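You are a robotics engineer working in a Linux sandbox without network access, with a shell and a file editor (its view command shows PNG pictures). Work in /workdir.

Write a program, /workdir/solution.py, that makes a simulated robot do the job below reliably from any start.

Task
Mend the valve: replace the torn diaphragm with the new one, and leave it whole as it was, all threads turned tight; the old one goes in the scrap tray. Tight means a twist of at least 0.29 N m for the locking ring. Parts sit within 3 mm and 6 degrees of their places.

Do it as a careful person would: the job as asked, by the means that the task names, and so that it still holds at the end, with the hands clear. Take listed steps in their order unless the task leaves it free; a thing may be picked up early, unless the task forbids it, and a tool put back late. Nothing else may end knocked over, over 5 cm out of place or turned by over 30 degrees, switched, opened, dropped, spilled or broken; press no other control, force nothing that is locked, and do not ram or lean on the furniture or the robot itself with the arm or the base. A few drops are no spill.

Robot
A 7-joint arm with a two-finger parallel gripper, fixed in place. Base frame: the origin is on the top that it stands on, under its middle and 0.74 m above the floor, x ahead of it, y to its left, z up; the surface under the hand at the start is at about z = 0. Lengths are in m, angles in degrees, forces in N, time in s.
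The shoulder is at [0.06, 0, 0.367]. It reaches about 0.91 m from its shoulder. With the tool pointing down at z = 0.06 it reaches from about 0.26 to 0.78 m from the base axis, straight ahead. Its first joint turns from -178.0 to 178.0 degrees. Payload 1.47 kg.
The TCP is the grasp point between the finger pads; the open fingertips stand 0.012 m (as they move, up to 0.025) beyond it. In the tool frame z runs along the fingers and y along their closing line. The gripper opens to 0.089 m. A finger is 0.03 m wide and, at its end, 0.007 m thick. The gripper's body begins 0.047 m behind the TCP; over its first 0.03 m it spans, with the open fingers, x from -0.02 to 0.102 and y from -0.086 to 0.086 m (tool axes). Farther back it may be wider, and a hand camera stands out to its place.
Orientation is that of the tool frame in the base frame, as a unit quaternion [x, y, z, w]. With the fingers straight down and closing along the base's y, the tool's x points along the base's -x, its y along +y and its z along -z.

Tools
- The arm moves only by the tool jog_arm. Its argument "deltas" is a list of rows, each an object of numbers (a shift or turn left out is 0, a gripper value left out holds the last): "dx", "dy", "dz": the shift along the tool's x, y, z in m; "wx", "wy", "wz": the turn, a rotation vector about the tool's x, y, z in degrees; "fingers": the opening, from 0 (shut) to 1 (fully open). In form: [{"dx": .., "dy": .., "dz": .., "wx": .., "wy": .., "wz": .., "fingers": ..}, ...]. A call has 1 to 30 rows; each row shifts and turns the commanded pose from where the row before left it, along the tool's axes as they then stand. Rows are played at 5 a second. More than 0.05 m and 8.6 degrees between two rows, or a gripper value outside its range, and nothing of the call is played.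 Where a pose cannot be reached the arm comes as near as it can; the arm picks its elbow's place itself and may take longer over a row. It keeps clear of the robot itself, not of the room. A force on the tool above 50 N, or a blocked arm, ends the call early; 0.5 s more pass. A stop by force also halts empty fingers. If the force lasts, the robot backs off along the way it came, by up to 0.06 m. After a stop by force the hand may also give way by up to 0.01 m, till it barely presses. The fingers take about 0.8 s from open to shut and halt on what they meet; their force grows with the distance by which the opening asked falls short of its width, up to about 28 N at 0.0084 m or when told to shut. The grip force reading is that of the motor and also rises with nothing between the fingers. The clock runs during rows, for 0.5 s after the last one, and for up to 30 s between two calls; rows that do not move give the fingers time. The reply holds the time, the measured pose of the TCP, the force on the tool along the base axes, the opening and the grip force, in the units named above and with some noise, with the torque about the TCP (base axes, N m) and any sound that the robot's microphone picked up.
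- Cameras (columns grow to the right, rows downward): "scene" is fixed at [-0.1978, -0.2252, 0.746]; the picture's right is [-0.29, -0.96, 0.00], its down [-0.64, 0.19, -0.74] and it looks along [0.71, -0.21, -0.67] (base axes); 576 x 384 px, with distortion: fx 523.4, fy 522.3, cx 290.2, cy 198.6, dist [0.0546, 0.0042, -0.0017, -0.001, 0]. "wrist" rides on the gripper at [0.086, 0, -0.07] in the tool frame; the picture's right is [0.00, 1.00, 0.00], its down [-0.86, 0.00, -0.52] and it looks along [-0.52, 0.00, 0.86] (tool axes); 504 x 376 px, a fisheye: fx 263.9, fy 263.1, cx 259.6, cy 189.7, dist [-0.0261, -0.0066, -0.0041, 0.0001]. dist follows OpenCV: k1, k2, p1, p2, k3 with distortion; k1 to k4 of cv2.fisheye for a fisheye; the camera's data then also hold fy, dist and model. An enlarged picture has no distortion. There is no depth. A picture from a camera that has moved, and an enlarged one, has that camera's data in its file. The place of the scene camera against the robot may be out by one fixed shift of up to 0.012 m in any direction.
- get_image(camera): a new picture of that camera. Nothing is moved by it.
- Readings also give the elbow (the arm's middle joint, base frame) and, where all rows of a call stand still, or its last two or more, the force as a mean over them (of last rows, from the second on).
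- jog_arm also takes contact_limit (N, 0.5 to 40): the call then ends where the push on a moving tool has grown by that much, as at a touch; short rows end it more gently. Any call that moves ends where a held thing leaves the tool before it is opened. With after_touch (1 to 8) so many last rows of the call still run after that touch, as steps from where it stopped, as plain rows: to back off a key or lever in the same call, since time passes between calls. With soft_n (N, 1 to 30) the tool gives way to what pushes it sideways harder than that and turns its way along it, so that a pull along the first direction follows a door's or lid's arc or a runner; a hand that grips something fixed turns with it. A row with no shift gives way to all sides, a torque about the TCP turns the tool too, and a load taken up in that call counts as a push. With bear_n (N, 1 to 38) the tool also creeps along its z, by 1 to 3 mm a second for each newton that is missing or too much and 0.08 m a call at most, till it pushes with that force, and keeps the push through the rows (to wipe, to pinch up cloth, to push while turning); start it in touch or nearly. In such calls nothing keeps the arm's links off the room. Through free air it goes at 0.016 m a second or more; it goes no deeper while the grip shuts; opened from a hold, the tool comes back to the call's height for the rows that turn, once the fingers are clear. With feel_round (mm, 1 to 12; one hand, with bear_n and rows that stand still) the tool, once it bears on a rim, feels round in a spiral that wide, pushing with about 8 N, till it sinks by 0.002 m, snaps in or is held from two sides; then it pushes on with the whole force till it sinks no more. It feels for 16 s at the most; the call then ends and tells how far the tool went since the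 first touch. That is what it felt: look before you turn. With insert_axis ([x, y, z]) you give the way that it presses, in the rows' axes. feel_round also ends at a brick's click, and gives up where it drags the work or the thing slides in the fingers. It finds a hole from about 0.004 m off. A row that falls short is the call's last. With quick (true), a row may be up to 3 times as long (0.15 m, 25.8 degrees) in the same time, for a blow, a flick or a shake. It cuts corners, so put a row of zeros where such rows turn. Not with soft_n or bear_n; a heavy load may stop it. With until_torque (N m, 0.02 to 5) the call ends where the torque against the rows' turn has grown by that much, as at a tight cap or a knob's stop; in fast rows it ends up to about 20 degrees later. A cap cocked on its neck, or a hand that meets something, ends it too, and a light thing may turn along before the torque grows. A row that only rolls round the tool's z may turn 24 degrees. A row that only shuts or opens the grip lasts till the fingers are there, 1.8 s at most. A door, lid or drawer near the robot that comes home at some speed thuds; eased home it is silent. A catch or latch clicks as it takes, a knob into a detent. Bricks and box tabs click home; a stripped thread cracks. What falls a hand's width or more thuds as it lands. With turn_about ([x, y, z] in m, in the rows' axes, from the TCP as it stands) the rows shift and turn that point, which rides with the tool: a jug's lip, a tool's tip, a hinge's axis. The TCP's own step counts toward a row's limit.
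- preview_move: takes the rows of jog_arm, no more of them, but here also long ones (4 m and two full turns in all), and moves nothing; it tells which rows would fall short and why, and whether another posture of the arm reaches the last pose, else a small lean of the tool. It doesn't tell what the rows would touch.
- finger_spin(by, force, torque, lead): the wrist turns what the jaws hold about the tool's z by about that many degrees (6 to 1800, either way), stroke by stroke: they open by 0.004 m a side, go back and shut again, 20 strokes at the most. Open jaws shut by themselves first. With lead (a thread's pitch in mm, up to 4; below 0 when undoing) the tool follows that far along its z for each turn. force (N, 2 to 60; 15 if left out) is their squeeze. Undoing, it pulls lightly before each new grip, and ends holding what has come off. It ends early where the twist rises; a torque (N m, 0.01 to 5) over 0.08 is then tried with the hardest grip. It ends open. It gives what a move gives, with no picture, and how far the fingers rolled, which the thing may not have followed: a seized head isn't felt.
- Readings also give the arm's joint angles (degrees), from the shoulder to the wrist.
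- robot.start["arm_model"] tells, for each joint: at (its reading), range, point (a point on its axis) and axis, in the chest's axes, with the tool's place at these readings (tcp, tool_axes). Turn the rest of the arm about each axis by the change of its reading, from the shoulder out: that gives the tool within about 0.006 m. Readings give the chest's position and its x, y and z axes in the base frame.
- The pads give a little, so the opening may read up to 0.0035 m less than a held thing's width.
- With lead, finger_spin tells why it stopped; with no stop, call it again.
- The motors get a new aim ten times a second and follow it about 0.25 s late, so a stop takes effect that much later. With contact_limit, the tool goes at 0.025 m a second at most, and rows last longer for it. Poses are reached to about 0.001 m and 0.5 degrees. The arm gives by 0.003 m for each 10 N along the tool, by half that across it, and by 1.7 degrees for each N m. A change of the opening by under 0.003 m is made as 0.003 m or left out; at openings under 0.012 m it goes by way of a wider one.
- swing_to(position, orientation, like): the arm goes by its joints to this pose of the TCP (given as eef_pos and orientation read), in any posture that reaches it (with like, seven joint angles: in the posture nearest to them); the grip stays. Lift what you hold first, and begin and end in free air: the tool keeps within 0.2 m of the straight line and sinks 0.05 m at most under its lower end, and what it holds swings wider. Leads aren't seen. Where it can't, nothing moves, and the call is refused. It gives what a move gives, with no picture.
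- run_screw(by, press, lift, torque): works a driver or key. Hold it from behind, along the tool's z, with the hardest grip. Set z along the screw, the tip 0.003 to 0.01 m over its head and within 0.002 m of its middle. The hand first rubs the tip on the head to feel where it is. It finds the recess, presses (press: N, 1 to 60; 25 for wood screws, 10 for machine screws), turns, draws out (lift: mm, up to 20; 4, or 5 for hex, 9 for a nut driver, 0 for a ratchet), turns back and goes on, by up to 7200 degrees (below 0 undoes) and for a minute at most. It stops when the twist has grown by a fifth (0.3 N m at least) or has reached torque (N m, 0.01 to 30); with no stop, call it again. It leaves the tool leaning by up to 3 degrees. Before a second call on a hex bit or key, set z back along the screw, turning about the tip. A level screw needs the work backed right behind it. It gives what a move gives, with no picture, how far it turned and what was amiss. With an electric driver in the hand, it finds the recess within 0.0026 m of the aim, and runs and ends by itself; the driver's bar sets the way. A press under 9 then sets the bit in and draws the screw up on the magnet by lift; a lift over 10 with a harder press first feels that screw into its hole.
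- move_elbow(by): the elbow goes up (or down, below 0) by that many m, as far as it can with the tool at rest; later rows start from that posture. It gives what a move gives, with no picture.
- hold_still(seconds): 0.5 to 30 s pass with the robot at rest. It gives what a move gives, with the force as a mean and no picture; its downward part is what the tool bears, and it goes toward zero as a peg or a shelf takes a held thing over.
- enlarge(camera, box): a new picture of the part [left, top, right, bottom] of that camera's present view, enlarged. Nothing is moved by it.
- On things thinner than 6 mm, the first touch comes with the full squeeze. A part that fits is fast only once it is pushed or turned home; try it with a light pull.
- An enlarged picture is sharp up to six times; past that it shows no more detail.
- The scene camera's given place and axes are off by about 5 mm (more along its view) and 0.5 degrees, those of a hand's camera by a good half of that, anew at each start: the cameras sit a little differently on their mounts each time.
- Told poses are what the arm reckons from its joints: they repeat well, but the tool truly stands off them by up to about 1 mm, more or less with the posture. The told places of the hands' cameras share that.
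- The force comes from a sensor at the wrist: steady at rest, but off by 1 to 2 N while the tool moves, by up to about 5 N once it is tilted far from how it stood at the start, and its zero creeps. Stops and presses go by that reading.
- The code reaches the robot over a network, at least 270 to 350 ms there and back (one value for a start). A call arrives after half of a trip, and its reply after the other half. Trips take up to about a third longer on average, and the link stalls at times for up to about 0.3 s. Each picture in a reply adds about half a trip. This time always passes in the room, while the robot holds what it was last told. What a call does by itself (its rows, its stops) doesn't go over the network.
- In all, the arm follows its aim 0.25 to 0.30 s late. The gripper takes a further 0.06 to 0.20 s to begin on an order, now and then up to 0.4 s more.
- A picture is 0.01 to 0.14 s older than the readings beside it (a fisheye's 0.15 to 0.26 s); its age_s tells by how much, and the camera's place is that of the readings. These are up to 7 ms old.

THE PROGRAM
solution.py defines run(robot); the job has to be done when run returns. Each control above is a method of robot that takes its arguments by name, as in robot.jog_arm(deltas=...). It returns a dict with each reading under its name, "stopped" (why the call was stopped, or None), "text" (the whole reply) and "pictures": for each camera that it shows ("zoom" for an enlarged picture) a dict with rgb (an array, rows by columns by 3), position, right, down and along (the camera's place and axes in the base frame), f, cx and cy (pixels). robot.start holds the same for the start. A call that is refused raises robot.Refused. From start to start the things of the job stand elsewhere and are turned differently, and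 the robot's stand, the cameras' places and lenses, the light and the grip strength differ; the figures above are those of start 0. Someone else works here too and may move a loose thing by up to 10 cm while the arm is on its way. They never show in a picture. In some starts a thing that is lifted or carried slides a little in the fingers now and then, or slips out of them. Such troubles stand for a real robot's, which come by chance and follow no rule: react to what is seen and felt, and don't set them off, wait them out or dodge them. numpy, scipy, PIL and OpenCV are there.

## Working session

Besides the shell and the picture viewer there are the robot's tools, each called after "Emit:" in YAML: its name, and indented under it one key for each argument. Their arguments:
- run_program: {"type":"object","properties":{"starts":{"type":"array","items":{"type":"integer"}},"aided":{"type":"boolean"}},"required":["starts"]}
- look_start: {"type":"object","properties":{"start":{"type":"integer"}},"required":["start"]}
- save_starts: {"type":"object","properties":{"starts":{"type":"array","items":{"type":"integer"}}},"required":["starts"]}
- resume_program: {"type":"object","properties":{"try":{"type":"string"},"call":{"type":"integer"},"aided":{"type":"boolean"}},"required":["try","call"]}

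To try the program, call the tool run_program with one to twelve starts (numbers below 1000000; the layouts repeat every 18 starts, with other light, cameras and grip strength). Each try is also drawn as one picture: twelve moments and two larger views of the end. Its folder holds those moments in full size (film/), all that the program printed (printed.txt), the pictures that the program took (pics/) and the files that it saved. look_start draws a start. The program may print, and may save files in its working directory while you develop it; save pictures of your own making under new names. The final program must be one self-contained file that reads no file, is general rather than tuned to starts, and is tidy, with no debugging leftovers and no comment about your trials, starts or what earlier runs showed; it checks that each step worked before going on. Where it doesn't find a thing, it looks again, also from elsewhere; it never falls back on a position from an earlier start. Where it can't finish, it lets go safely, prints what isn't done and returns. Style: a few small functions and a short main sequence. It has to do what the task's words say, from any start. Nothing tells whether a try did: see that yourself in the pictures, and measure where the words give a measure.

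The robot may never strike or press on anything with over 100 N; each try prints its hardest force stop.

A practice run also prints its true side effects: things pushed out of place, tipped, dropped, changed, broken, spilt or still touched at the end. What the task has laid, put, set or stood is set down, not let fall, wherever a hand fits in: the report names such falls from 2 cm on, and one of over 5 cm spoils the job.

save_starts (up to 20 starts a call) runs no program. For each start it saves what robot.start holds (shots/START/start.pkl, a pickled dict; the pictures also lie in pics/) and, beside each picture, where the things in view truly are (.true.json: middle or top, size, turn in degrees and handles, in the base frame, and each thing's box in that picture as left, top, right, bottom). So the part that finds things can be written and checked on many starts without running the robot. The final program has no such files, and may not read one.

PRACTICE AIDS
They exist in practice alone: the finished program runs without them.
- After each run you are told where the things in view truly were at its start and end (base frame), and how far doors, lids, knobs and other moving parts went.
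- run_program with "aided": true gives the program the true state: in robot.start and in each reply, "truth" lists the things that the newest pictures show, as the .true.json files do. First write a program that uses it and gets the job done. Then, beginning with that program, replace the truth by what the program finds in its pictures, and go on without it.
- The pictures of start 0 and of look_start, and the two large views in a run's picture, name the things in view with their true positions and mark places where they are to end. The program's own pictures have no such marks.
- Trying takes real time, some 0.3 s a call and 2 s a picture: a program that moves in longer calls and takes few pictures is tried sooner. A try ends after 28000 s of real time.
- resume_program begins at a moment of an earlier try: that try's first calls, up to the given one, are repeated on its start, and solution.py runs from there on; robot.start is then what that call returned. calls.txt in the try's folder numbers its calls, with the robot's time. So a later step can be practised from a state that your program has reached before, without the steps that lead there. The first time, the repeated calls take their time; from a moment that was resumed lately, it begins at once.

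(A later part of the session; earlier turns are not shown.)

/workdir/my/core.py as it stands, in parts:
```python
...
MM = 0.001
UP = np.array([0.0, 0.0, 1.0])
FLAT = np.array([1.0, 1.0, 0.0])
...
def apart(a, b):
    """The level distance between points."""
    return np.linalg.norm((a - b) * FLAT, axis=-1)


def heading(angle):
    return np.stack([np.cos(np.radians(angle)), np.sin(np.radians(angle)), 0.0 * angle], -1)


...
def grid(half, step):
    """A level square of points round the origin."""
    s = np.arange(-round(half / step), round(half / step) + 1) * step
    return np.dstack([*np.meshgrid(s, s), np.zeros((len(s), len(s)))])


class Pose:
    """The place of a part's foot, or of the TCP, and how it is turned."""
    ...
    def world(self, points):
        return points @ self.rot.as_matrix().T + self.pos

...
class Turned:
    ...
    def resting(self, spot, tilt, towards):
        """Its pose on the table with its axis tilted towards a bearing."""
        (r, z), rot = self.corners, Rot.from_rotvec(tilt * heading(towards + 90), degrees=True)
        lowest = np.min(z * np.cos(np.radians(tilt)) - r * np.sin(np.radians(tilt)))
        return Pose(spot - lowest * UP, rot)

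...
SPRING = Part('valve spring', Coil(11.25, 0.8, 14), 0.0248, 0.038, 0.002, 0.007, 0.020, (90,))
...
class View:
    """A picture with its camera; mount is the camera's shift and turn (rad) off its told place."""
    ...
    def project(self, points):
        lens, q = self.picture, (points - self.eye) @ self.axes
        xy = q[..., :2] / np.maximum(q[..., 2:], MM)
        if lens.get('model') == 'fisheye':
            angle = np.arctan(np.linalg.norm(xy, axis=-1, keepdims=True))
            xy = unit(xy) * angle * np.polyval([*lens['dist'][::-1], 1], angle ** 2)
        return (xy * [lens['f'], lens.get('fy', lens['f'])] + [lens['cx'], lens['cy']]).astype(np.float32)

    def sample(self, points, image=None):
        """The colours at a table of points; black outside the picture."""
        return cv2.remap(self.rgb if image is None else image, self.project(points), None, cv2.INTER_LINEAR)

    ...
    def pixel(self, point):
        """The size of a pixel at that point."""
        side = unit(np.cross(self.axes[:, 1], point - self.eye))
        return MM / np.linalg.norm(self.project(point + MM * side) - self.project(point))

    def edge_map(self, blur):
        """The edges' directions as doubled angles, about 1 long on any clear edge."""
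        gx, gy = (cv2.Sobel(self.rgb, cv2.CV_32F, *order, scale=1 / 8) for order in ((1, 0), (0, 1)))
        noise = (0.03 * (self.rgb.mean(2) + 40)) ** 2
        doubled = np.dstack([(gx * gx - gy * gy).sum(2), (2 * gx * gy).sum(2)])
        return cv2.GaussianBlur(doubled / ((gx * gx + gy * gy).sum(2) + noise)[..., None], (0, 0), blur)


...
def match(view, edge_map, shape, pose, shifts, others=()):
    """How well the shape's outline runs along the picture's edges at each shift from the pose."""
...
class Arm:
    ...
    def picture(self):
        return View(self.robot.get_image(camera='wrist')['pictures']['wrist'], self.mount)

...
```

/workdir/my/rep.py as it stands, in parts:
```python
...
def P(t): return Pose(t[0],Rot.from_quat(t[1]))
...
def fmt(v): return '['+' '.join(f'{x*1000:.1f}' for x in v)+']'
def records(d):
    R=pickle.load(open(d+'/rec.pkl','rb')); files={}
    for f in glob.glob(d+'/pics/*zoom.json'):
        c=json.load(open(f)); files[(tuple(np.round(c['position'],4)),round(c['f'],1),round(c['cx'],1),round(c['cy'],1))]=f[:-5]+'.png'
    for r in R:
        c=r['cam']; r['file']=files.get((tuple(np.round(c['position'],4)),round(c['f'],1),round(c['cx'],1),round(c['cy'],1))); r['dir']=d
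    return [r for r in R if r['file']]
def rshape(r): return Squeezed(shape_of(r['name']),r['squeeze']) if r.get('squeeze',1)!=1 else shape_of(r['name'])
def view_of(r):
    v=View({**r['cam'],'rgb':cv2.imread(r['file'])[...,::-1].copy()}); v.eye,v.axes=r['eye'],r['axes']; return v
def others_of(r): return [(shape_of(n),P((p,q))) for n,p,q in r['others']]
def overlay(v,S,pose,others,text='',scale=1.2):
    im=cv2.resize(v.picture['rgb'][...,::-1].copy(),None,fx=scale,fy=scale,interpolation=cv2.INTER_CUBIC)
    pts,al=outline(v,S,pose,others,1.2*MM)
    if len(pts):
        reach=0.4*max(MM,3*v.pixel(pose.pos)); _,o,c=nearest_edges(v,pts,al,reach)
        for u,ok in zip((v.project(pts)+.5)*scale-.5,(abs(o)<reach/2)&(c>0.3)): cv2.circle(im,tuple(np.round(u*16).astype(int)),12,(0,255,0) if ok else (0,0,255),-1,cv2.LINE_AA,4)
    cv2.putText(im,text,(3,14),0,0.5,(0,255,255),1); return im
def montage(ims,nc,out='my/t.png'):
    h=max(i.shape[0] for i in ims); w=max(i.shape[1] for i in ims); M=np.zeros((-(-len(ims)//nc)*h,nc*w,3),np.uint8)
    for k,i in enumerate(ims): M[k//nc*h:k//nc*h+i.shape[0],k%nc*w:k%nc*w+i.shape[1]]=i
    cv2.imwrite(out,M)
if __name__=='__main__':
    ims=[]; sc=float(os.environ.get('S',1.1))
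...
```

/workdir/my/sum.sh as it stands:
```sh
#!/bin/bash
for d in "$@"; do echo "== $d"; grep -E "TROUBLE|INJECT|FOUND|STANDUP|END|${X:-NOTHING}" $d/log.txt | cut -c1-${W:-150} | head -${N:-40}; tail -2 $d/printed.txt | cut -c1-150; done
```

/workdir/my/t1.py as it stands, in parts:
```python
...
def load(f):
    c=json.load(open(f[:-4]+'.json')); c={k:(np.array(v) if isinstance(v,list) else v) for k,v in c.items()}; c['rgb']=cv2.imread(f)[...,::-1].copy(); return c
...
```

Emit:
run_program:
  starts: [115,127,121,128]
  aided: true

```text
start 115: the program ran to its end; ended at 732 s after 560 calls; force stops 0; side effects: none; picture: runs/023_start115/film.png
truly, at the start (base frame, m): new diaphragm middle [0.52, -0.428, 0.011], turned -96.0 degrees; valve bonnet middle [0.41, -0.198, 0.093], turned -45.0 degrees; locking ring middle [0.41, -0.198, 0.074], turned -45.0 degrees; valve scrap top [0.622, -0.34, 0.004], turned -45.0 degrees
truly, at the end (base frame, m): new diaphragm middle [0.52, -0.428, 0.011], turned -96.0 degrees; support plate middle [0.41, -0.198, 0.077], turned -45.0 degrees; valve spring middle [0.184, -0.216, 0.012], turned -102.0 degrees; valve bonnet middle [0.38, -0.363, 0.021], turned -45.0 degrees; locking ring middle [0.322, -0.29, 0.012], turned 112.0 degrees; torn diaphragm middle [0.41, -0.198, 0.077], turned -45.0 degrees; valve scrap top [0.622, -0.34, 0.004], turned -45.0 degrees; leaflet middle [0.477, 0.023, 0.133], turned -35.0 degrees; scrap tray middle [0.622, -0.34, 0.012], turned -45.0 degrees
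Trying again, as the valve spring slipped out of the fingers.
Trying again, as the valve spring cannot be found.
Trying again, as the valve spring cannot be found.
Stopped, as the valve spring cannot be found. Not done: park the valve spring, park the support plate, scrap the torn diaphragm, fit the new diaphragm, fit the support plate, fit the valve spring, fit the valve bonnet, fit the locking ring

start 127: the program ran to its end; ended at 1197 s after 777 calls; force stops 0; side effects: none; picture: runs/023_start127/film.png
truly, at the start (base frame, m): new diaphragm middle [0.45, -0.329, 0.011], turned 84.0 degrees; valve bonnet middle [0.481, -0.198, 0.093], turned -45.0 degrees; locking ring middle [0.481, -0.198, 0.074], turned -45.0 degrees; valve scrap top [0.625, -0.417, 0.004], turned -50.0 degrees
truly, at the end (base frame, m): valve bonnet middle [0.481, -0.198, 0.093], turned -45.0 degrees; locking ring middle [0.481, -0.198, 0.074], turned -69.0 degrees; torn diaphragm middle [0.618, -0.416, 0.015], turned -45.0 degrees; valve scrap top [0.625, -0.418, 0.004], turned -50.0 degrees; leaflet middle [0.722, -0.112, 0.133], turned -36.0 degrees; scrap tray middle [0.625, -0.418, 0.012], turned -50.0 degrees
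Trying again, as the valve spring slipped out of the fingers.
Trying again, as the valve spring cannot be found.
Trying again, as the support plate slipped out of the fingers.
Trying again, as the support plate slipped out of the fingers.
Trying again, as the valve spring slipped out of the fingers.
The valve is mended.

start 121: the program ran to its end; ended at 626 s after 450 calls; force stops 0; side effects: none; picture: runs/023_start121/film.png
truly, at the start (base frame, m): new diaphragm middle [0.416, -0.19, 0.011], turned -90.0 degrees; valve bonnet middle [0.304, -0.233, 0.093], turned -45.0 degrees; locking ring middle [0.304, -0.233, 0.074], turned -45.0 degrees; valve scrap top [0.516, -0.375, 0.004], turned -45.0 degrees; leaflet middle [0.554, -0.095, 0.133], turned -39.0 degrees
truly, at the end (base frame, m): new diaphragm middle [0.416, -0.19, 0.011], turned -90.0 degrees; support plate middle [0.304, -0.233, 0.077], turned -45.0 degrees; valve spring middle [0.437, -0.347, 0.012], turned -152.0 degrees; valve bonnet middle [0.288, -0.398, 0.021], turned -45.0 degrees; locking ring middle [0.216, -0.325, 0.012], turned 110.0 degrees; torn diaphragm middle [0.304, -0.233, 0.077], turned -45.0 degrees; valve scrap top [0.516, -0.375, 0.004], turned -45.0 degrees; scrap tray middle [0.516, -0.375, 0.012], turned -45.0 degrees; leaflet middle [0.554, -0.095, 0.133], turned -39.0 degrees
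Trying again, as the valve spring slipped out of the fingers.
Trying again, as the valve spring cannot be found.
Trying again, as the fingers cannot get round the toppled valve spring.
Stopped, as the fingers missed the toppled valve spring. Not done: park the valve spring, park the support plate, scrap the torn diaphragm, fit the new diaphragm, fit the support plate, fit the valve spring, fit the valve bonnet, fit the locking ring

start 128: the program ran to its end; ended at 594 s after 330 calls; force stops 0; side effects: none; picture: runs/023_start128/film.png
truly, at the start (base frame, m): new diaphragm middle [0.271, -0.383, 0.011], turned 173.0 degrees; valve bonnet middle [0.375, -0.304, 0.093], turned -45.0 degrees; locking ring middle [0.375, -0.304, 0.074], turned -45.0 degrees; valve scrap top [0.556, -0.521, 0.004], turned 119.0 degrees; leaflet middle [0.482, -0.086, 0.133], turned -42.0 degrees
truly, at the end (base frame, m): new diaphragm middle [0.271, -0.383, 0.011], turned 173.0 degrees; support plate middle [0.398, -0.636, 0.007], turned -135.0 degrees; valve spring middle [0.404, -0.53, 0.007], turned 3.0 degrees; valve bonnet middle [0.21, -0.304, 0.021], turned -45.0 degrees; locking ring middle [0.344, -0.453, 0.012], turned 109.0 degrees; torn diaphragm middle [0.375, -0.304, 0.077], turned -45.0 degrees; valve scrap top [0.556, -0.521, 0.004], turned 119.0 degrees; scrap tray middle [0.556, -0.521, 0.012], turned 119.0 degrees
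Trying again, as the valve spring slipped out of the fingers.
Trying again, as the support plate slipped out of the fingers.
Trying again, as the fingers missed the toppled support plate.
Trying again, as the fingers missed the toppled support plate.
Stopped, as the fingers missed the toppled support plate. Not done: park the support plate, scrap the torn diaphragm, fit the new diaphragm, fit the support plate, fit the valve spring, fit the valve bonnet, fit the locking ring
```

```bash
cd /workdir && my/sum.sh runs/023_*
```

```text
== runs/023_start115
INJECT valve spring row 3 of 7
TROUBLE 179 the valve spring slipped out of the fingers
TROUBLE 318 the valve spring cannot be found
NOTFOUND valve spring 318  true [0.184, -0.216, 0.012] 90
TROUBLE 463 the valve spring cannot be found
NOTFOUND valve spring 463  true [0.184, -0.216, 0.012] 90
TROUBLE 560 the valve spring cannot be found
NOTFOUND valve spring 560  true [0.184, -0.216, 0.012] 90
END 560
Trying again, as the valve spring cannot be found.
Stopped, as the valve spring cannot be found. Not done: park the valve spring, park the support plate, scrap the torn diaphragm, fit the new diaphragm
== runs/023_start121
INJECT valve spring row 5 of 9
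TROUBLE 142 the valve spring slipped out of the fingers
TROUBLE 289 the valve spring cannot be found
NOTFOUND valve spring 289  true [0.437, -0.347, 0.012] 90
FOUND valve spring 412 [443.3 -349.9 10.9] tilt 92 bearing 118 err [3.1 3.3 -1.3] true [0.437, -0.347, 0.012] 90
STANDUP valve spring 412
TROUBLE 417 the fingers cannot get round the toppled valve spring
FOUND valve spring 441 [435.5 -343.9 11.0] tilt 89 bearing -58 err [2.2 -2.8 -0.9] true [0.437, -0.347, 0.012] 90
STANDUP valve spring 441
TROUBLE 447 the fingers missed the toppled valve spring
END 450
Trying again, as the fingers cannot get round the toppled valve spring.
Stopped, as the fingers missed the toppled valve spring. Not done: park the valve spring, park the support plate, scrap the torn diaphragm, fit the ne
== runs/023_start127
INJECT valve spring row 5 of 8
TROUBLE 144 the valve spring slipped out of the fingers
TROUBLE 278 the valve spring cannot be found
NOTFOUND valve spring 278  true [0.507, -0.342, 0.007] 0
FOUND valve spring 369 [507.3 -341.8 -0.1] tilt 0 bearing -169 err [0.3 0.2 -0.1] true [0.507, -0.342, 0.007] 0
INJECT support plate row 6 of 10
TROUBLE 424 the support plate slipped out of the fingers
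FOUND support plate 435 [507.0 -393.4 1.6] tilt 0 bearing 55 err [-0.0 0.6 1.6] true [0.507, -0.394, 0.007] 0
INJECT support plate row 2 of 11
TROUBLE 553 the support plate slipped out of the fingers
FOUND support plate 565 [518.1 -519.6 0.6] tilt 0 bearing -147 err [0.0 0.4 0.6] true [0.518, -0.52, 0.007] 0
INJECT valve spring row 2 of 8
TROUBLE 624 the valve spring slipped out of the fingers
FOUND valve spring 636 [492.7 -337.3 0.2] tilt 0 bearing -134 err [0.7 0.7 0.2] true [0.492, -0.338, 0.007] 0
END 777
Trying again, as the valve spring slipped out of the fingers.
The valve is mended.
== runs/023_start128
INJECT valve spring row 6 of 8
TROUBLE 166 the valve spring slipped out of the fingers
FOUND valve spring 180 [397.3 -492.0 -0.3] tilt 0 bearing 175 err [0.3 0.0 -0.3] true [0.397, -0.492, 0.007] 0
INJECT support plate row 6 of 9
TROUBLE 228 the support plate slipped out of the fingers
FOUND support plate 246 [96.3 -317.3 15.0] tilt 180 bearing -79 err [-0.7 -0.3 1.0] true [0.097, -0.317, 0.007] 180
STANDUP support plate 246
FOUND support plate 271 [397.5 -635.7 15.4] tilt 179 bearing 5 err [-0.4 0.3 1.4] true [0.398, -0.636, 0.007] 180
STANDUP support plate 271
TROUBLE 277 the fingers missed the toppled support plate
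FOUND support plate 290 [396.6 -634.3 14.6] tilt 180 bearing -144 err [-1.4 1.6 0.6] true [0.398, -0.636, 0.007] 180
STANDUP support plate 290
TROUBLE 296 the fingers missed the toppled support plate
FOUND support plate 321 [396.8 -635.0 14.4] tilt 180 bearing -143 err [-1.3 1.0 0.4] true [0.398, -0.636, 0.007] 180
STANDUP support plate 321
TROUBLE 327 the fingers missed the toppled support plate
END 330
Trying again, as the fingers missed the toppled support plate.
Stopped, as the fingers missed the toppled support plate. Not done: park the support plate, scrap the torn diaphragm, fit the new diaphragm, fit the s
```

```bash
cd /workdir && cat > my/t13.py <<'E'
from rep import *
# close pictures in which the true part shows, with the best fit that the program made
ims=[]
for a in sys.argv[2:]:
    d,name,lim=a.split(':'); R=records('runs/'+d); best={}
    for r in R:
        if name in r['name'] and r['who'][0] in('guesses','search') and r['truth'] and apart(P(r['pose']).pos,np.array(r['truth']['centre']))<0.05:
            if r['n'] not in best or r['share']>best[r['n']]['share']: best[r['n']]=r
    print(d,[(n,round(r['share'],2),round(P(r['pose']).tilt)) for n,r in best.items()])
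    for n,r in list(best.items())[:int(lim)]:
        v=view_of(r); im=overlay(v,rshape(r),P(r['pose']),others_of(r),'',1.5); u=(v.project(np.array(r['truth']['centre']))*1.5).astype(int); u=np.clip(u,130,np.array(im.shape[1::-1])-130)
        im=im[u[1]-130:u[1]+130,u[0]-130:u[0]+130].copy(); cv2.putText(im,f"{d[4:]} {n} {r['share']:.2f}",(3,14),0,0.5,(0,255,255),1); ims.append(im)
montage(ims,int(sys.argv[1]))
E
python3 my/t13.py 4 023_start115:spring:4 023_start121:spring:4 023_start127:spring:4
```

```text
023_start115 [(186, np.float32(0.43), 91), (205, np.float32(0.39), 90), (236, np.float32(0.41), 90), (331, np.float32(0.46), 90), (337, np.float32(0.41), 90), (360, np.float32(0.38), 91), (379, np.float32(0.42), 91), (468, np.float32(0.41), 91), (479, np.float32(0.39), 89), (490, np.float32(0.39), 90)]
023_start121 [(149, np.float32(0.48), 89), (151, np.float32(0.59), 86), (154, np.float32(0.35), 87), (224, np.float32(0.44), 92), (243, np.float32(0.39), 91), (274, np.float32(0.47), 90), (280, np.float32(0.5), 90), (283, np.float32(0.5), 90), (302, np.float32(0.55), 89), (308, np.float32(0.52), 89), (311, np.float32(0.43), 89), (379, np.float32(0.47), 90), (381, np.float32(0.42), 90), (394, np.float32(0.42), 91), (403, np.float32(0.52), 90), (405, np.float32(0.5), 91), (412, np.float32(0.49), 92), (428, np.float32(0.46), 89), (434, np.float32(0.51), 88), (441, np.float32(0.49), 89)]
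023_start127 [(150, np.float32(0.41), 0), (163, np.float32(0.46), 88), (165, np.float32(0.5), 88), (168, np.float32(0.17), 88), (201, np.float32(0.59), 0), (203, np.float32(0.55), 0), (206, np.float32(0.41), 0), (229, np.float32(0.55), 0), (235, np.float32(0.57), 0), (238, np.float32(0.28), 0), (255, np.float32(0.2), 0), (283, np.float32(0.39), 0), (296, np.float32(0.48), 92), (298, np.float32(0.47), 93), (305, np.float32(0.19), 92), (346, np.float32(0.57), 0), (348, np.float32(0.49), 0), (351, np.float32(0.43), 0), (364, np.float32(0.55), 0), (366, np.float32(0.53), 0), (369, np.float32(0.52), 0), (631, np.float32(0.56), 0), (633, np.float32(0.54), 0), (636, np.float32(0.6), 0)]
```

View /workdir/my/t.png

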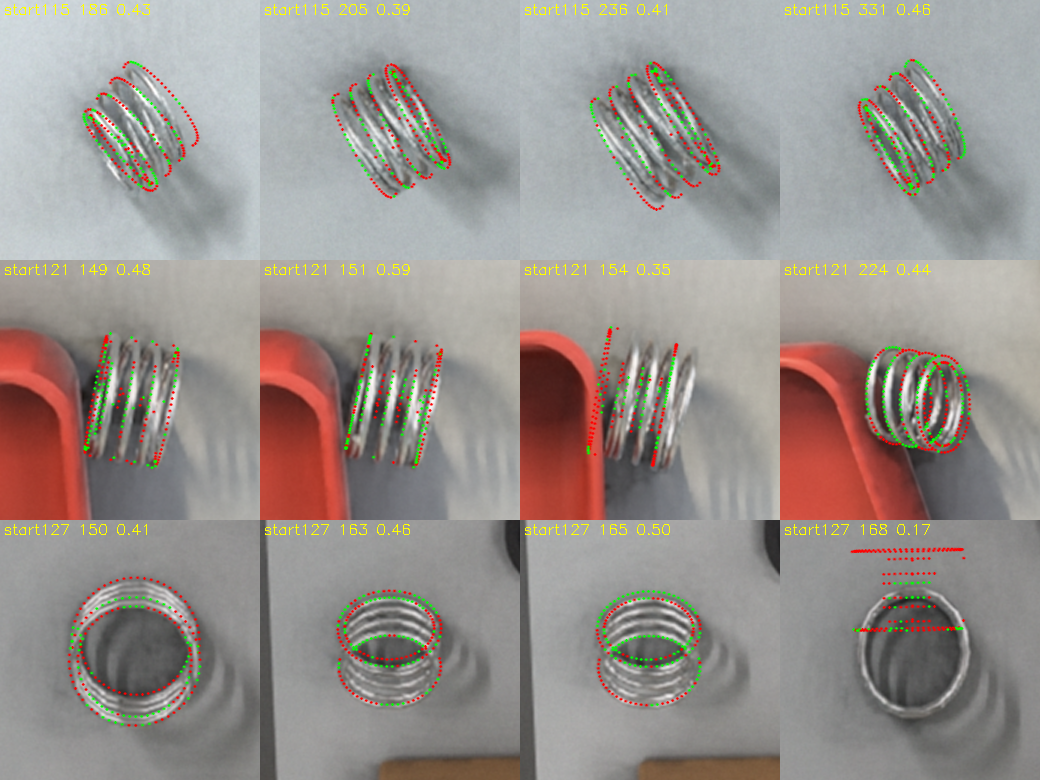

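```bash
cd /workdir && cat > my/t14.py <<'E'
from rep import *
import time
def closeups(pattern,name):
    for d in sorted(glob.glob(pattern)):
        seen=set()
        for r in records(d):
            if name in r['name'] and r['who'][0]=='guesses' and r['n'] not in seen and r['truth']:
                seen.add(r['n']); yield r
def scan(v,S,rests,blur=1.0):
    em=v.edge_map(max(blur*MM/v.pixel(rests[0].pos),0.3)); sh=grid(0.02,1.5*MM).reshape(-1,3); out=[]
    for rest in rests:
        s=match(v,em,S,rest,sh); out.append((s.max(),Pose(rest.pos+sh[s.argmax()],rest.rot)))
    return sorted(out,key=lambda e:-e[0])
if __name__=='__main__':
  rows=[]
  for r in closeups('runs/023_*','spring'):
    v=view_of(r); S=SPRING.shape; spot=r['guess'][0]*FLAT; T=np.array(r['truth']['centre'])
    c=np.array(v.picture['rgb'].shape[1::-1])/2; ray=v.axes@[(c[0]-v.picture['cx'])/v.picture['f'],(c[1]-v.picture['cy'])/v.picture['f'],1]; spot=v.eye-ray*v.eye[2]/ray[2]
    res=[]
    for blur in (0.5,1.0):
        u=scan(v,S,[Pose(spot)],blur)[0]; l=scan(v,S,[S.resting(spot,90,a) for a in np.arange(0.,180,15)],blur)[0]
        res+=[u[0],l[0]]
    best=max(u,l,key=lambda e:e[0])[1]; err=apart(best.world(.007*UP),T)
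    rows.append((apart(spot,T)<0.03,r['truth']['tilt'],*res,err*1e3,r['dir'][9:],r['n'],spot))
  pickle.dump(rows,open('my/rows.pkl','wb'))
  for x in rows:
    if x[0]: print('TRUE',x[1],np.round(x[2:7],2),x[7],x[8])
  F=[x for x in rows if not x[0]]; print(len(F),'false')
  for x in sorted(F,key=lambda x:-max(x[4:6]))[:14]: print('false',np.round(x[2:6],2),x[7],x[8],fmt(x[9]))
E
python3 my/t14.py
```

```text
TRUE 90 [0.08 0.34 0.07 0.31 2.79] start115 186
TRUE 90 [0.09 0.38 0.07 0.36 2.84] start115 205
TRUE 90 [0.09 0.37 0.07 0.34 0.61] start115 236
TRUE 90 [0.07 0.32 0.06 0.3  2.99] start115 331
TRUE 90 [0.07 0.38 0.07 0.37 2.06] start115 360
TRUE 90 [0.09 0.36 0.08 0.33 2.66] start115 379
TRUE 90 [0.07 0.34 0.07 0.31 3.19] start115 468
TRUE 90 [0.09 0.4  0.07 0.37 3.48] start115 479
TRUE 90 [0.09 0.36 0.07 0.33 0.58] start115 490
TRUE 90 [0.19 0.46 0.19 0.43 5.39] start121 149
TRUE 90 [0.25 0.46 0.23 0.4  2.23] start121 224
TRUE 90 [0.17 0.29 0.14 0.27 3.5 ] start121 243
TRUE 90 [0.28 0.57 0.25 0.53 8.46] start121 274
TRUE 90 [0.21 0.48 0.18 0.46 6.44] start121 302
TRUE 90 [0.25 0.49 0.22 0.41 3.53] start121 379
TRUE 90 [0.14 0.23 0.12 0.22 5.04] start121 394
TRUE 90 [0.3  0.58 0.29 0.55 9.56] start121 403
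TRUE 90 [0.12 0.46 0.11 0.45 5.34] start121 428
TRUE 0 [0.48 0.21 0.44 0.19 1.53] start127 150
TRUE 0 [0.4  0.39 0.38 0.36 0.39] start127 163
TRUE 0 [0.51 0.31 0.46 0.3  1.43] start127 201
TRUE 0 [0.52 0.18 0.5  0.16 2.06] start127 229
TRUE 0 [0.47 0.22 0.43 0.19 1.06] start127 283
TRUE 0 [0.45 0.4  0.39 0.36 1.31] start127 296
TRUE 0 [0.5  0.32 0.45 0.3  1.81] start127 346
TRUE 0 [0.53 0.18 0.51 0.16 2.19] start127 364
TRUE 0 [0.52 0.24 0.47 0.22 0.74] start127 631
TRUE 0 [0.45 0.21 0.44 0.19 1.02] start128 175
118 false
false [0.21 0.44 0.19 0.39] start115 554 [515.4 -263.5 0.0]
false [0.13 0.44 0.11 0.38] start121 287 [753.8 -160.6 -0.0]
false [0.41 0.27 0.38 0.26] start115 545 [503.8 -419.8 0.0]
false [0.41 0.27 0.38 0.26] start115 283 [502.8 -419.3 0.0]
false [0.4  0.28 0.38 0.26] start115 448 [503.2 -418.9 0.0]
false [0.13 0.43 0.11 0.37] start121 342 [384.9 -432.5 0.0]
false [0.19 0.4  0.16 0.35] start127 190 [652.6 -409.7 0.0]
false [0.2  0.4  0.17 0.35] start121 185 [366.8 -443.8 0.0]
false [0.19 0.39 0.17 0.35] start121 372 [556.1 -472.9 0.0]
false [0.2  0.39 0.17 0.35] start121 336 [363.5 -449.9 0.0]
false [0.18 0.39 0.16 0.35] start127 335 [651.3 -410.1 0.0]
false [0.21 0.39 0.17 0.34] start115 300 [516.3 -265.6 0.0]
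false [0.23 0.38 0.2  0.34] start115 306 [286.0 90.5 0.0]
false [0.21 0.38 0.19 0.34] start115 459 [285.3 90.1 0.0]
```

```bash
cd /workdir && cat > my/t15.py <<'E'
from t14 import *
rows=pickle.load(open('my/rows.pkl','rb')); F=sorted([x for x in rows if not x[0]],key=lambda x:-max(x[4:6]))
want=[]
for x in F:
    if all(x[7]!=y[7] or apart(x[9],y[9])>0.02 for y in want): want.append(x)
ims=[]
R={(r['dir'][9:],r['n']):r for r in closeups('runs/023_*','spring')}
for x in want[:20]:
    im=cv2.resize(view_of(R[x[7],x[8]]).picture['rgb'][...,::-1].copy(),(220,220),interpolation=cv2.INTER_AREA); cv2.putText(im,f'{x[7]} {x[8]} {x[4]:.2f} {x[5]:.2f}',(3,14),0,0.45,(0,255,255),1); ims.append(im)
montage(ims,5)
E
python3 my/t15.py
```

```text
(no output)
```

View /workdir/my/t.png

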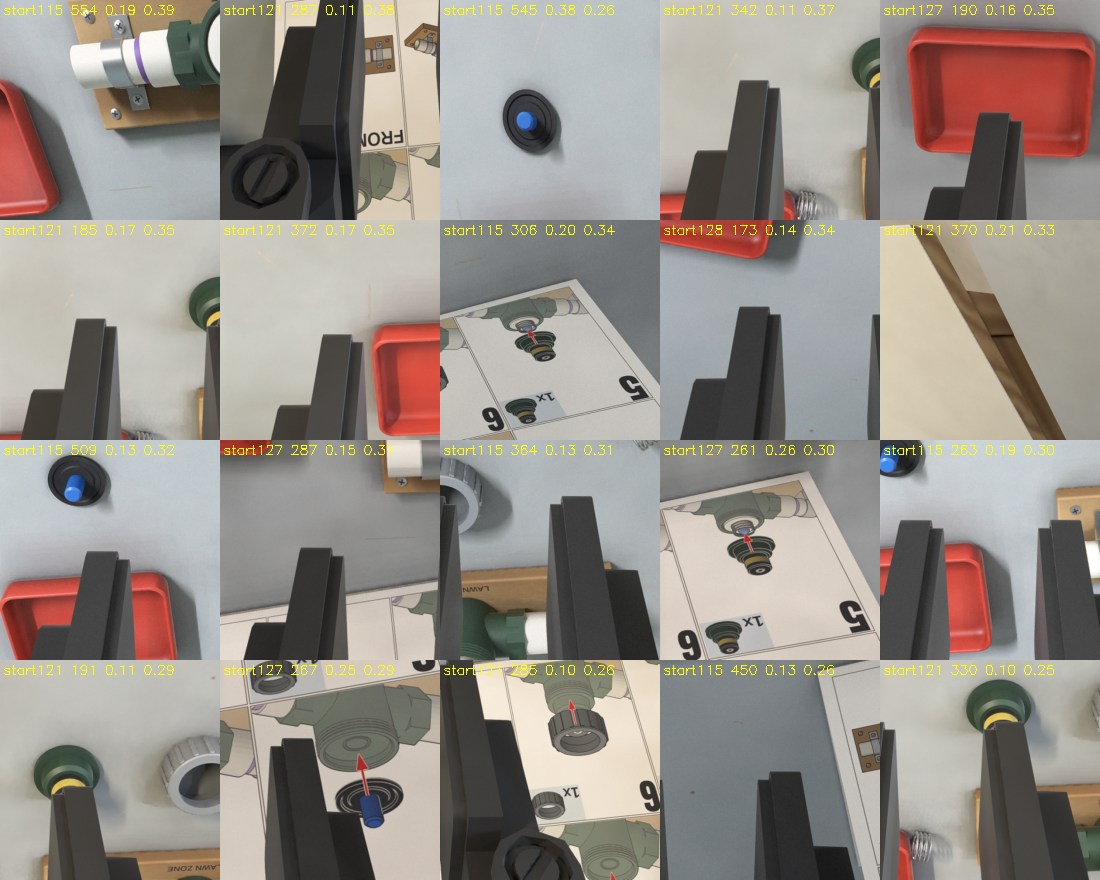

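```bash
cd /workdir && cat > my/t16.py <<'E'
from t14 import *
def ridge_map(v,spot,s0,thr,blur):
    px=v.pixel(spot); g=np.log(v.rgb.mean(2)+40)
    r=g-cv2.GaussianBlur(g,(0,0),s0*MM/px)
    return cv2.GaussianBlur(np.clip(abs(r)/thr-0.3,0,1),(0,0),blur*MM/px)
rows=[]
for r in closeups('runs/023_*','spring'):
    v=view_of(r); S=SPRING.shape; T=np.array(r['truth']['centre'])
    c=np.array(v.picture['rgb'].shape[1::-1])/2; ray=v.axes@[(c[0]-v.picture['cx'])/v.picture['f'],(c[1]-v.picture['cy'])/v.picture['f'],1]; spot=v.eye-ray*v.eye[2]/ray[2]
    sh=grid(0.02,1.5*MM).reshape(-1,3); out=[]
    px=v.pixel(spot)
    # fine oriented detail
    g=np.log(v.rgb.mean(2)+40); g=g-cv2.GaussianBlur(g,(0,0),0.7*MM/px)
    gx,gy=(cv2.Sobel(g,cv2.CV_32F,*o,scale=1/8) for o in ((1,0),(0,1)))
    res=[]
    for noise,blur in ((0.01,1.0),(0.02,1.0),(0.02,0.6)):
        em=cv2.GaussianBlur(np.dstack([gx*gx-gy*gy,2*gx*gy])/(gx*gx+gy*gy+noise**2)[...,None],(0,0),blur*MM/px)
        best=(-1,)
        for rest in [Pose(spot)]+[S.resting(spot,90,a) for a in np.arange(0.,180,15)]:
            s=match(v,em,S,rest,sh); p=Pose(rest.pos+sh[s.argmax()],rest.rot)
            around=match(v,em,S,p,0.026*heading(np.arange(0.,360,15)))
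            sc=s.max()-np.sort(around)[-3]
            if sc>best[0]: best=(sc,s.max(),p)
        res+=[best[0],best[1]]
    rows.append((apart(spot,T)<0.03,r['truth']['tilt'],np.array(res),apart(best[2].world(.007*UP),T)*1e3,best[2].tilt,r['dir'][9:],r['n']))
for x in rows:
    if x[0]: print('TRUE',x[1],x[2].round(2),round(x[3],1),round(x[4]),*x[5:])
F=np.array([x[2] for x in rows if not x[0]]); print('false top',np.sort(F,0)[::-1][:5].round(2))
E
python3 my/t16.py
```

```text
TRUE 90 [0.29 0.29 0.25 0.25 0.27 0.27] 2.8 90 start115 186
TRUE 90 [0.34 0.35 0.3  0.32 0.32 0.34] 3.2 90 start115 205
TRUE 90 [0.37 0.37 0.32 0.32 0.34 0.34] 0.6 90 start115 236
TRUE 90 [0.29 0.3  0.26 0.26 0.27 0.27] 3.0 90 start115 331
TRUE 90 [0.35 0.37 0.31 0.33 0.32 0.35] 2.1 90 start115 360
TRUE 90 [0.35 0.36 0.31 0.31 0.33 0.33] 2.8 90 start115 379
TRUE 90 [0.29 0.3  0.25 0.26 0.27 0.27] 3.2 90 start115 468
TRUE 90 [0.36 0.37 0.32 0.34 0.33 0.36] 3.5 90 start115 479
TRUE 90 [0.36 0.36 0.31 0.31 0.33 0.33] 0.6 90 start115 490
TRUE 90 [0.35 0.41 0.33 0.36 0.37 0.4 ] 3.3 90 start121 149
TRUE 90 [0.36 0.41 0.32 0.36 0.35 0.39] 2.2 90 start121 224
TRUE 90 [0.23 0.28 0.22 0.24 0.23 0.25] 5.0 90 start121 243
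TRUE 90 [0.36 0.54 0.37 0.46 0.41 0.5 ] 7.0 90 start121 274
TRUE 90 [0.37 0.44 0.34 0.38 0.37 0.4 ] 4.4 90 start121 302
TRUE 90 [0.36 0.41 0.33 0.37 0.34 0.39] 3.5 90 start121 379
TRUE 90 [0.18 0.23 0.18 0.2  0.19 0.21] 5.0 90 start121 394
TRUE 90 [0.39 0.47 0.37 0.46 0.4  0.49] 6.3 90 start121 403
TRUE 90 [0.4  0.44 0.37 0.39 0.38 0.41] 5.6 90 start121 428
TRUE 0 [0.43 0.46 0.36 0.39 0.38 0.41] 1.5 0 start127 150
TRUE 0 [0.36 0.39 0.31 0.33 0.34 0.36] 0.4 0 start127 163
TRUE 0 [0.43 0.47 0.36 0.4  0.41 0.45] 1.4 0 start127 201
TRUE 0 [0.45 0.49 0.37 0.4  0.4  0.42] 0.9 0 start127 229
TRUE 0 [0.45 0.48 0.38 0.4  0.41 0.43] 0.6 0 start127 283
TRUE 0 [0.36 0.4  0.3  0.33 0.34 0.37] 1.3 0 start127 296
TRUE 0 [0.41 0.46 0.36 0.39 0.4  0.43] 1.8 0 start127 346
TRUE 0 [0.47 0.51 0.39 0.41 0.42 0.45] 1.0 0 start127 364
TRUE 0 [0.45 0.48 0.38 0.39 0.4  0.42] 0.7 0 start127 631
TRUE 0 [0.43 0.46 0.33 0.36 0.35 0.38] 1.0 0 start128 175
false top [[0.38 0.45 0.3  0.35 0.31 0.37]
 [0.38 0.44 0.3  0.35 0.31 0.37]
 [0.36 0.43 0.28 0.33 0.29 0.36]
 [0.28 0.41 0.22 0.33 0.24 0.35]
 [0.27 0.41 0.21 0.33 0.24 0.35]]
```

```bash
cd /workdir && awk '/STANDUP/{c=14} c>0{print; c--}' runs/023_start128/log.txt | grep -v SEE | cut -c1-150 | head -34; echo;  awk '/STANDUP/{c=11} c>0{print; c--}' runs/023_start121/log.txt | grep -v SEE | cut -c1-150; ls runs/023_start128/film
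```

```text
STANDUP support plate 246
   #247 t415.5 1  p[18.0 -329.6 340.3] w54.8 F[0.5, -0.1, 0.7] M0.0  
   #248 t418.2 9  p[97.5 -325.1 339.6] w54.8 F[0.5, -0.3, 0.6] M0.0  
   #249 t425.5 16 contact_limit=5 p[97.6 -325.3 180.1] w54.8 F[0.5, -0.3, 0.5] M0.0  
   #250 t427.2 4  p[97.5 -325.1 180.6] w54.8 F[0.6, 0.6, 0.3] M0.04  
   #251 t434.1 15 contact_limit=5 p[97.7 -325.5 31.0] w54.8 F[0.4, 0.7, 0.4] M0.03  
   #252 t436.2 1  p[97.8 -325.6 31.4] w38.4 F[0.5, 0.7, 0.6] M0.04  
   #253 t439.2 7  p[97.1 -324.8 160.2] w38.4 F[0.8, 0.5, 0.1] M0.06  
      MOVED support plate [96.0 -317.0 0.0]->[95.0 -316.0 129.0] tilt 180
   #254 t442.9 14  p[373.5 -605.9 161.3] w38.4 F[0.4, -0.5, 0.4] M0.0  
      MOVED support plate [95.0 -316.0 129.0]->[375.0 -608.0 129.0] tilt 155
   #255 t446.2 6 contact_limit=5 p[373.7 -606.4 101.2] w38.4 F[0.3, -0.5, 0.2] M0.0  
      MOVED support plate [375.0 -608.0 129.0]->[375.0 -608.0 68.0] tilt 155
   #256 t448.7 7  p[373.7 -606.1 101.6] w38.4 F[1.8, -1.8, 1.1] M-0.08  
STANDUP support plate 271
   #272 t476.1 1  p[362.2 -573.9 339.7] w54.4 F[0.6, -0.6, 0.4] M0.01  
   #273 t478.4 10  p[381.6 -610.4 339.6] w54.4 F[0.4, -0.2, 0.2] M0.0  NOTE out of reach, approached as far as the arm can: row 7 (row 7: the arm is s
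   #274 t485.7 16 contact_limit=5 p[382.2 -610.1 179.0] w54.4 F[0.5, -0.2, 0.3] M0.01  
   #275 t487.5 9  p[381.4 -608.4 179.5] w54.4 F[0.4, 0.1, 0.6] M0.01  NOTE out of reach, approached as far as the arm can: row 4 (row 4: the arm is st
   #276 t489.0 15 contact_limit=5 p[381.6 -609.3 169.5] w54.4 F[0.4, 0.0, 0.1] M0.01  NOTE out of reach, approached as far as the arm can: row 2 (row 
   #277 t490.9 1  p[381.7 -609.4 169.7] w0.0 F[0.4, 0.0, 0.2] M0.0  
TROUBLE 277 the fingers missed the toppled support plate
   #278 t492.4 1  p[381.7 -609.4 169.7] w16.0 F[0.5, 0.0, 0.2] M0.01  
   #279 t494.6 6  p[372.8 -575.9 282.0] w16.0 F[0.4, 0.0, 0.4] M0.0  
SEARCH support plate 279
   #280 t497.3 10  p[359.4 -527.2 434.9] w16.0 F[-0.1, 0.1, 0.2] M-0.01  NOTE out of reach, approached as far as the arm can: row 9 (row 9: the arm is
   #281 t501.8 18  p[404.2 -475.7 422.4] w16.0 F[0.7, -0.5, 0.3] M-0.02  
   #282 t503.2 zoom seconds=0.5 p[404.0 -475.8 422.8] w16.0 F[0.4, -0.6, 0.4] M-0.01  
STANDUP support plate 290
   #291 t512.9 1  p[377.7 -452.5 413.7] w54.8 F[0.4, -0.8, 0.4] M-0.01  
   #292 t515.8 10  p[355.5 -522.7 433.7] w54.8 F[0.4, -1.0, 0.4] M-0.01  
   #293 t523.1 16 contact_limit=5 p[366.7 -569.4 281.1] w54.8 F[0.5, -1.0, 0.5] M-0.01  
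   #294 t526.5 12  p[365.8 -569.6 280.6] w54.8 F[1.3, -0.9, 1.5] M-0.03  
   #295 t533.4 15 contact_limit=5 p[377.7 -612.8 138.8] w54.8 F[1.3, -1.1, 1.5] M-0.03  

STANDUP valve spring 412
   #413 t556.2 1  p[403.9 -415.3 339.7] w40.1 F[0.1, 0.5, 0.0] M0.0  
   #414 t559.6 13  p[441.4 -342.0 339.6] w40.1 F[-0.1, 0.3, -0.4] M0.01  
   #415 t566.9 16 contact_limit=5 p[441.2 -342.2 179.7] w40.1 F[-0.2, 0.6, 0.0] M0.0  
   #416 t571.7 20  p[441.4 -342.2 180.2] w40.1 F[0.4, 0.5, -0.5] M0.0  
   #417 t578.2 16 contact_limit=5 p[441.9 -342.6 48.6] w40.1 F[-0.1, 0.2, 1.5] M-0.01 STOP 
TROUBLE 417 the fingers cannot get round the toppled valve spring
   #418 t580.2 6  p[441.1 -341.4 149.6] w40.1 F[-0.3, 0.4, 0.1] M0.0  
SEARCH valve spring 418
   #419 t583.1 10  p[440.9 -341.7 340.1] w40.1 F[0.2, 0.2, 0.1] M0.01  
   #420 t585.6 14  p[385.8 -383.4 339.2] w40.1 F[-0.2, 0.4, 0.0] M-0.01  NOTE out of reach, approached as far as the arm can: row 8 (row 8: joint 7 at
STANDUP valve spring 441
   #442 t606.3 1  p[395.6 -385.3 338.5] w40.1 F[-0.1, 0.5, -0.6] M0.0  
   #443 t607.3 13  p[395.6 -385.3 338.5] w40.1 F[-0.1, 0.4, -0.4] M0.0  NOTE out of reach, approached as far as the arm can: row 1 (row 1: joint 7 at 
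   #444 t610.7 16 contact_limit=5 p[394.3 -385.9 277.0] w40.1 F[-0.2, 0.5, -0.1] M0.01  NOTE out of reach, approached as far as the arm can: row 7 (ro
   #445 t612.2 3  p[395.1 -385.4 277.0] w40.1 F[0.2, 1.1, 0.0] M0.01  
   #446 t619.2 16 contact_limit=5 p[395.5 -385.9 124.8] w40.1 F[-0.3, 0.7, -0.4] M0.02  
   #447 t620.9 1  p[395.9 -385.5 125.0] w0.0 F[0.0, 0.6, -0.1] M0.01  
TROUBLE 447 the fingers missed the toppled valve spring
   #448 t622.3 1  p[395.9 -385.5 124.9] w16.0 F[0.0, 0.8, -0.1] M0.01  
   #449 t624.5 7  p[395.1 -385.5 247.0] w16.0 F[0.1, 0.9, -0.1] M-0.01  
   #450 t626.2 4  p[394.6 -385.2 316.9] w16.0 F[0.5, 0.8, 0.1] M0.0  
00_0s.png
01_26s.png
02_48s.png
03_86s.png
04_109s.png
05_141s.png
06_176s.png
07_225s.png
08_281s.png
09_386s.png
10_486s.png
11_594s.png
```

View /workdir/runs/023_start128/film.png

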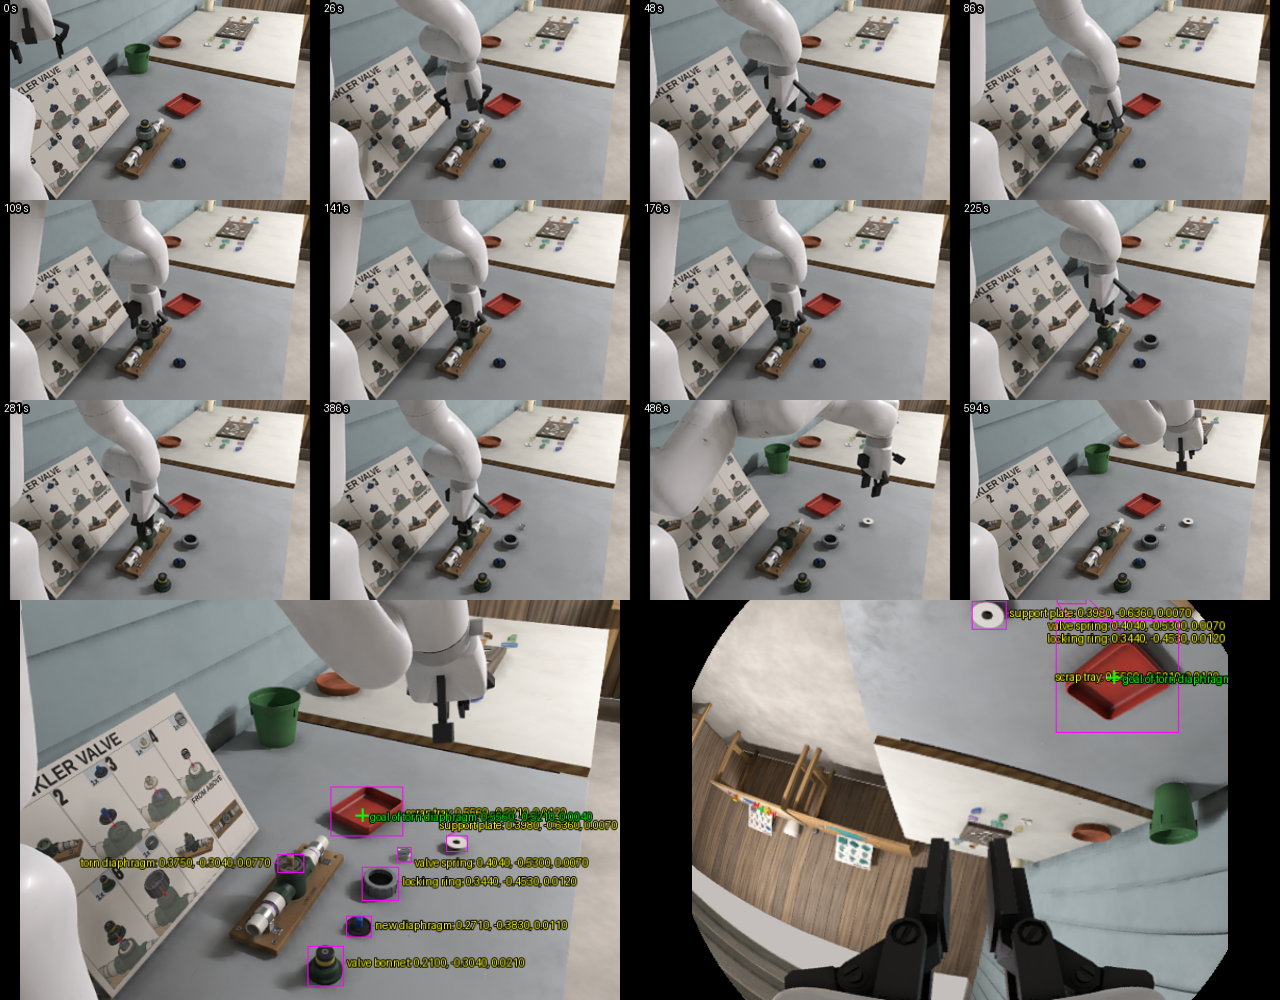

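```bash
cd /workdir && grep -h "out of reach" runs/023_*/log.txt | sed 's/.*NOTE//' | sort | uniq -c | sort -rn | head -8; echo; grep -l "out of reach" runs/01[6-9]*/log.txt; grep -h "out of reach" runs/01[6-9]*/log.txt | cut -c1-300 | head; python3 - <<'E'
import pickle
s=pickle.load(open('shots/0/start.pkl','rb'))
for j in s['arm_model']['joints'] if 'joints' in s['arm_model'] else s['arm_model'].items(): print(j)
print(s['text'][-900:])
E
```

```text
      1  out of reach, approached as far as the arm can: row 9 (row 9: the arm is stretched; short by 0.01 m and 0.0 degrees)
      1  out of reach, approached as far as the arm can: row 8 (row 8: joint 7 at its end (1 is at the shoulder); short by 0.004 m and 3.0 degrees)
      1  out of reach, approached as far as the arm can: row 7 (row 7: the arm is stretched; short by 0.007 m and 7.0 degrees)
      1  out of reach, approached as far as the arm can: row 7 (row 7: joint 7 at its end (1 is at the shoulder); short by 0.009 m and 0.0 degrees)
      1  out of reach, approached as far as the arm can: row 4 (row 4: the arm is stretched; short by 0.001 m and 7.0 degrees)
      1  out of reach, approached as far as the arm can: row 3 (row 3: the arm is stretched; short by 0.006 m and 0.0 degrees)
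      1  out of reach, approached as far as the arm can: row 2 (row 2: the arm is stretched; short by 0.01 m and 0.0 degrees)
      1  out of reach, approached as far as the arm can: row 1 (row 1: joint 7 at its end (1 is at the shoulder); short by 0.019 m and 0.0 degrees)

('at', [-71.31, 5.93, -2.82, 100.15, 0.31, 73.96, 105.84])
('range', [[-175.0, 175.0], [-116.0, 118.0], [-175.0, 175.0], [-3.0, 181.0], [-175.0, 175.0], [-95.0, 178.0], [-175.0, 175.0]])
('point', [[0.06, 0.0, 0.0], [0.06, 0.0, 0.0], [0.0697, -0.0287, 0.2915], [0.084, -0.0789, 0.286], [0.1799, -0.4161, 0.2657], [0.1799, -0.4161, 0.2657], [0.2006, -0.4892, 0.1687]])
('axis', [[0.0, 0.0, 1.0], [0.9473, 0.3205, 0.0], [0.0331, -0.0979, 0.9946], [0.9618, 0.2738, -0.0051], [0.2617, -0.9246, -0.2768], [0.9622, 0.2724, 0.0001], [0.0, 0.0005, -1.0]])
('slides', [False, False, False, False, False, False, False])
('tcp', [0.2006, -0.4891, 0.0189])
('tool_axes', [[-1.0, 0.0006, 0.0], [0.0006, 1.0, 0.0005], [0.0, 0.0005, -1.0]])
time: 0.0
eef_pos: [0.2005, -0.4891, 0.3859]
orientation: [0.0, 1.0, 0.0, 0.0]
force: [-0.1, 0.0, 0.0]
torque: [0.0, -0.01, 0.0]
gripper_width: 0.0887
grip_force: 0.1
joint angles: [-71.3, 5.9, -2.8, 100.1, 0.3, 74.0, 105.8]
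elbow: [0.0838, -0.0792, 0.653]
chest position: [0.0001, 0.0001, 0.367]
chest axes: [[1.0, 0.0, 0.0], [0.0, 1.0, 0.0], [0.0, 0.0, 1.0]]
```

```bash
cd /workdir && cat > my/t17.py <<'E'
from rep import *
ims=[]
for i in range(0,18,2):
    s=pickle.load(open(f'shots/{i}/start.pkl','rb')); v=View(s['pictures']['scene'])
    cells=grid(0.6,0.004)+[0.4,-0.35,0]; im=v.sample(cells)[...,::-1].astype(np.uint8).copy()
    o=np.array([(-0.4+0.6)/0.004,(0.35+0.6)/0.004]).astype(int)
    for r in (0.58,0.68): cv2.circle(im,tuple(o),int(r/0.004),(0,255,255),1)
    ims.append(im[::-1].copy())
montage(ims,3)
E
python3 my/t17.py
```

```text
(no output)
```

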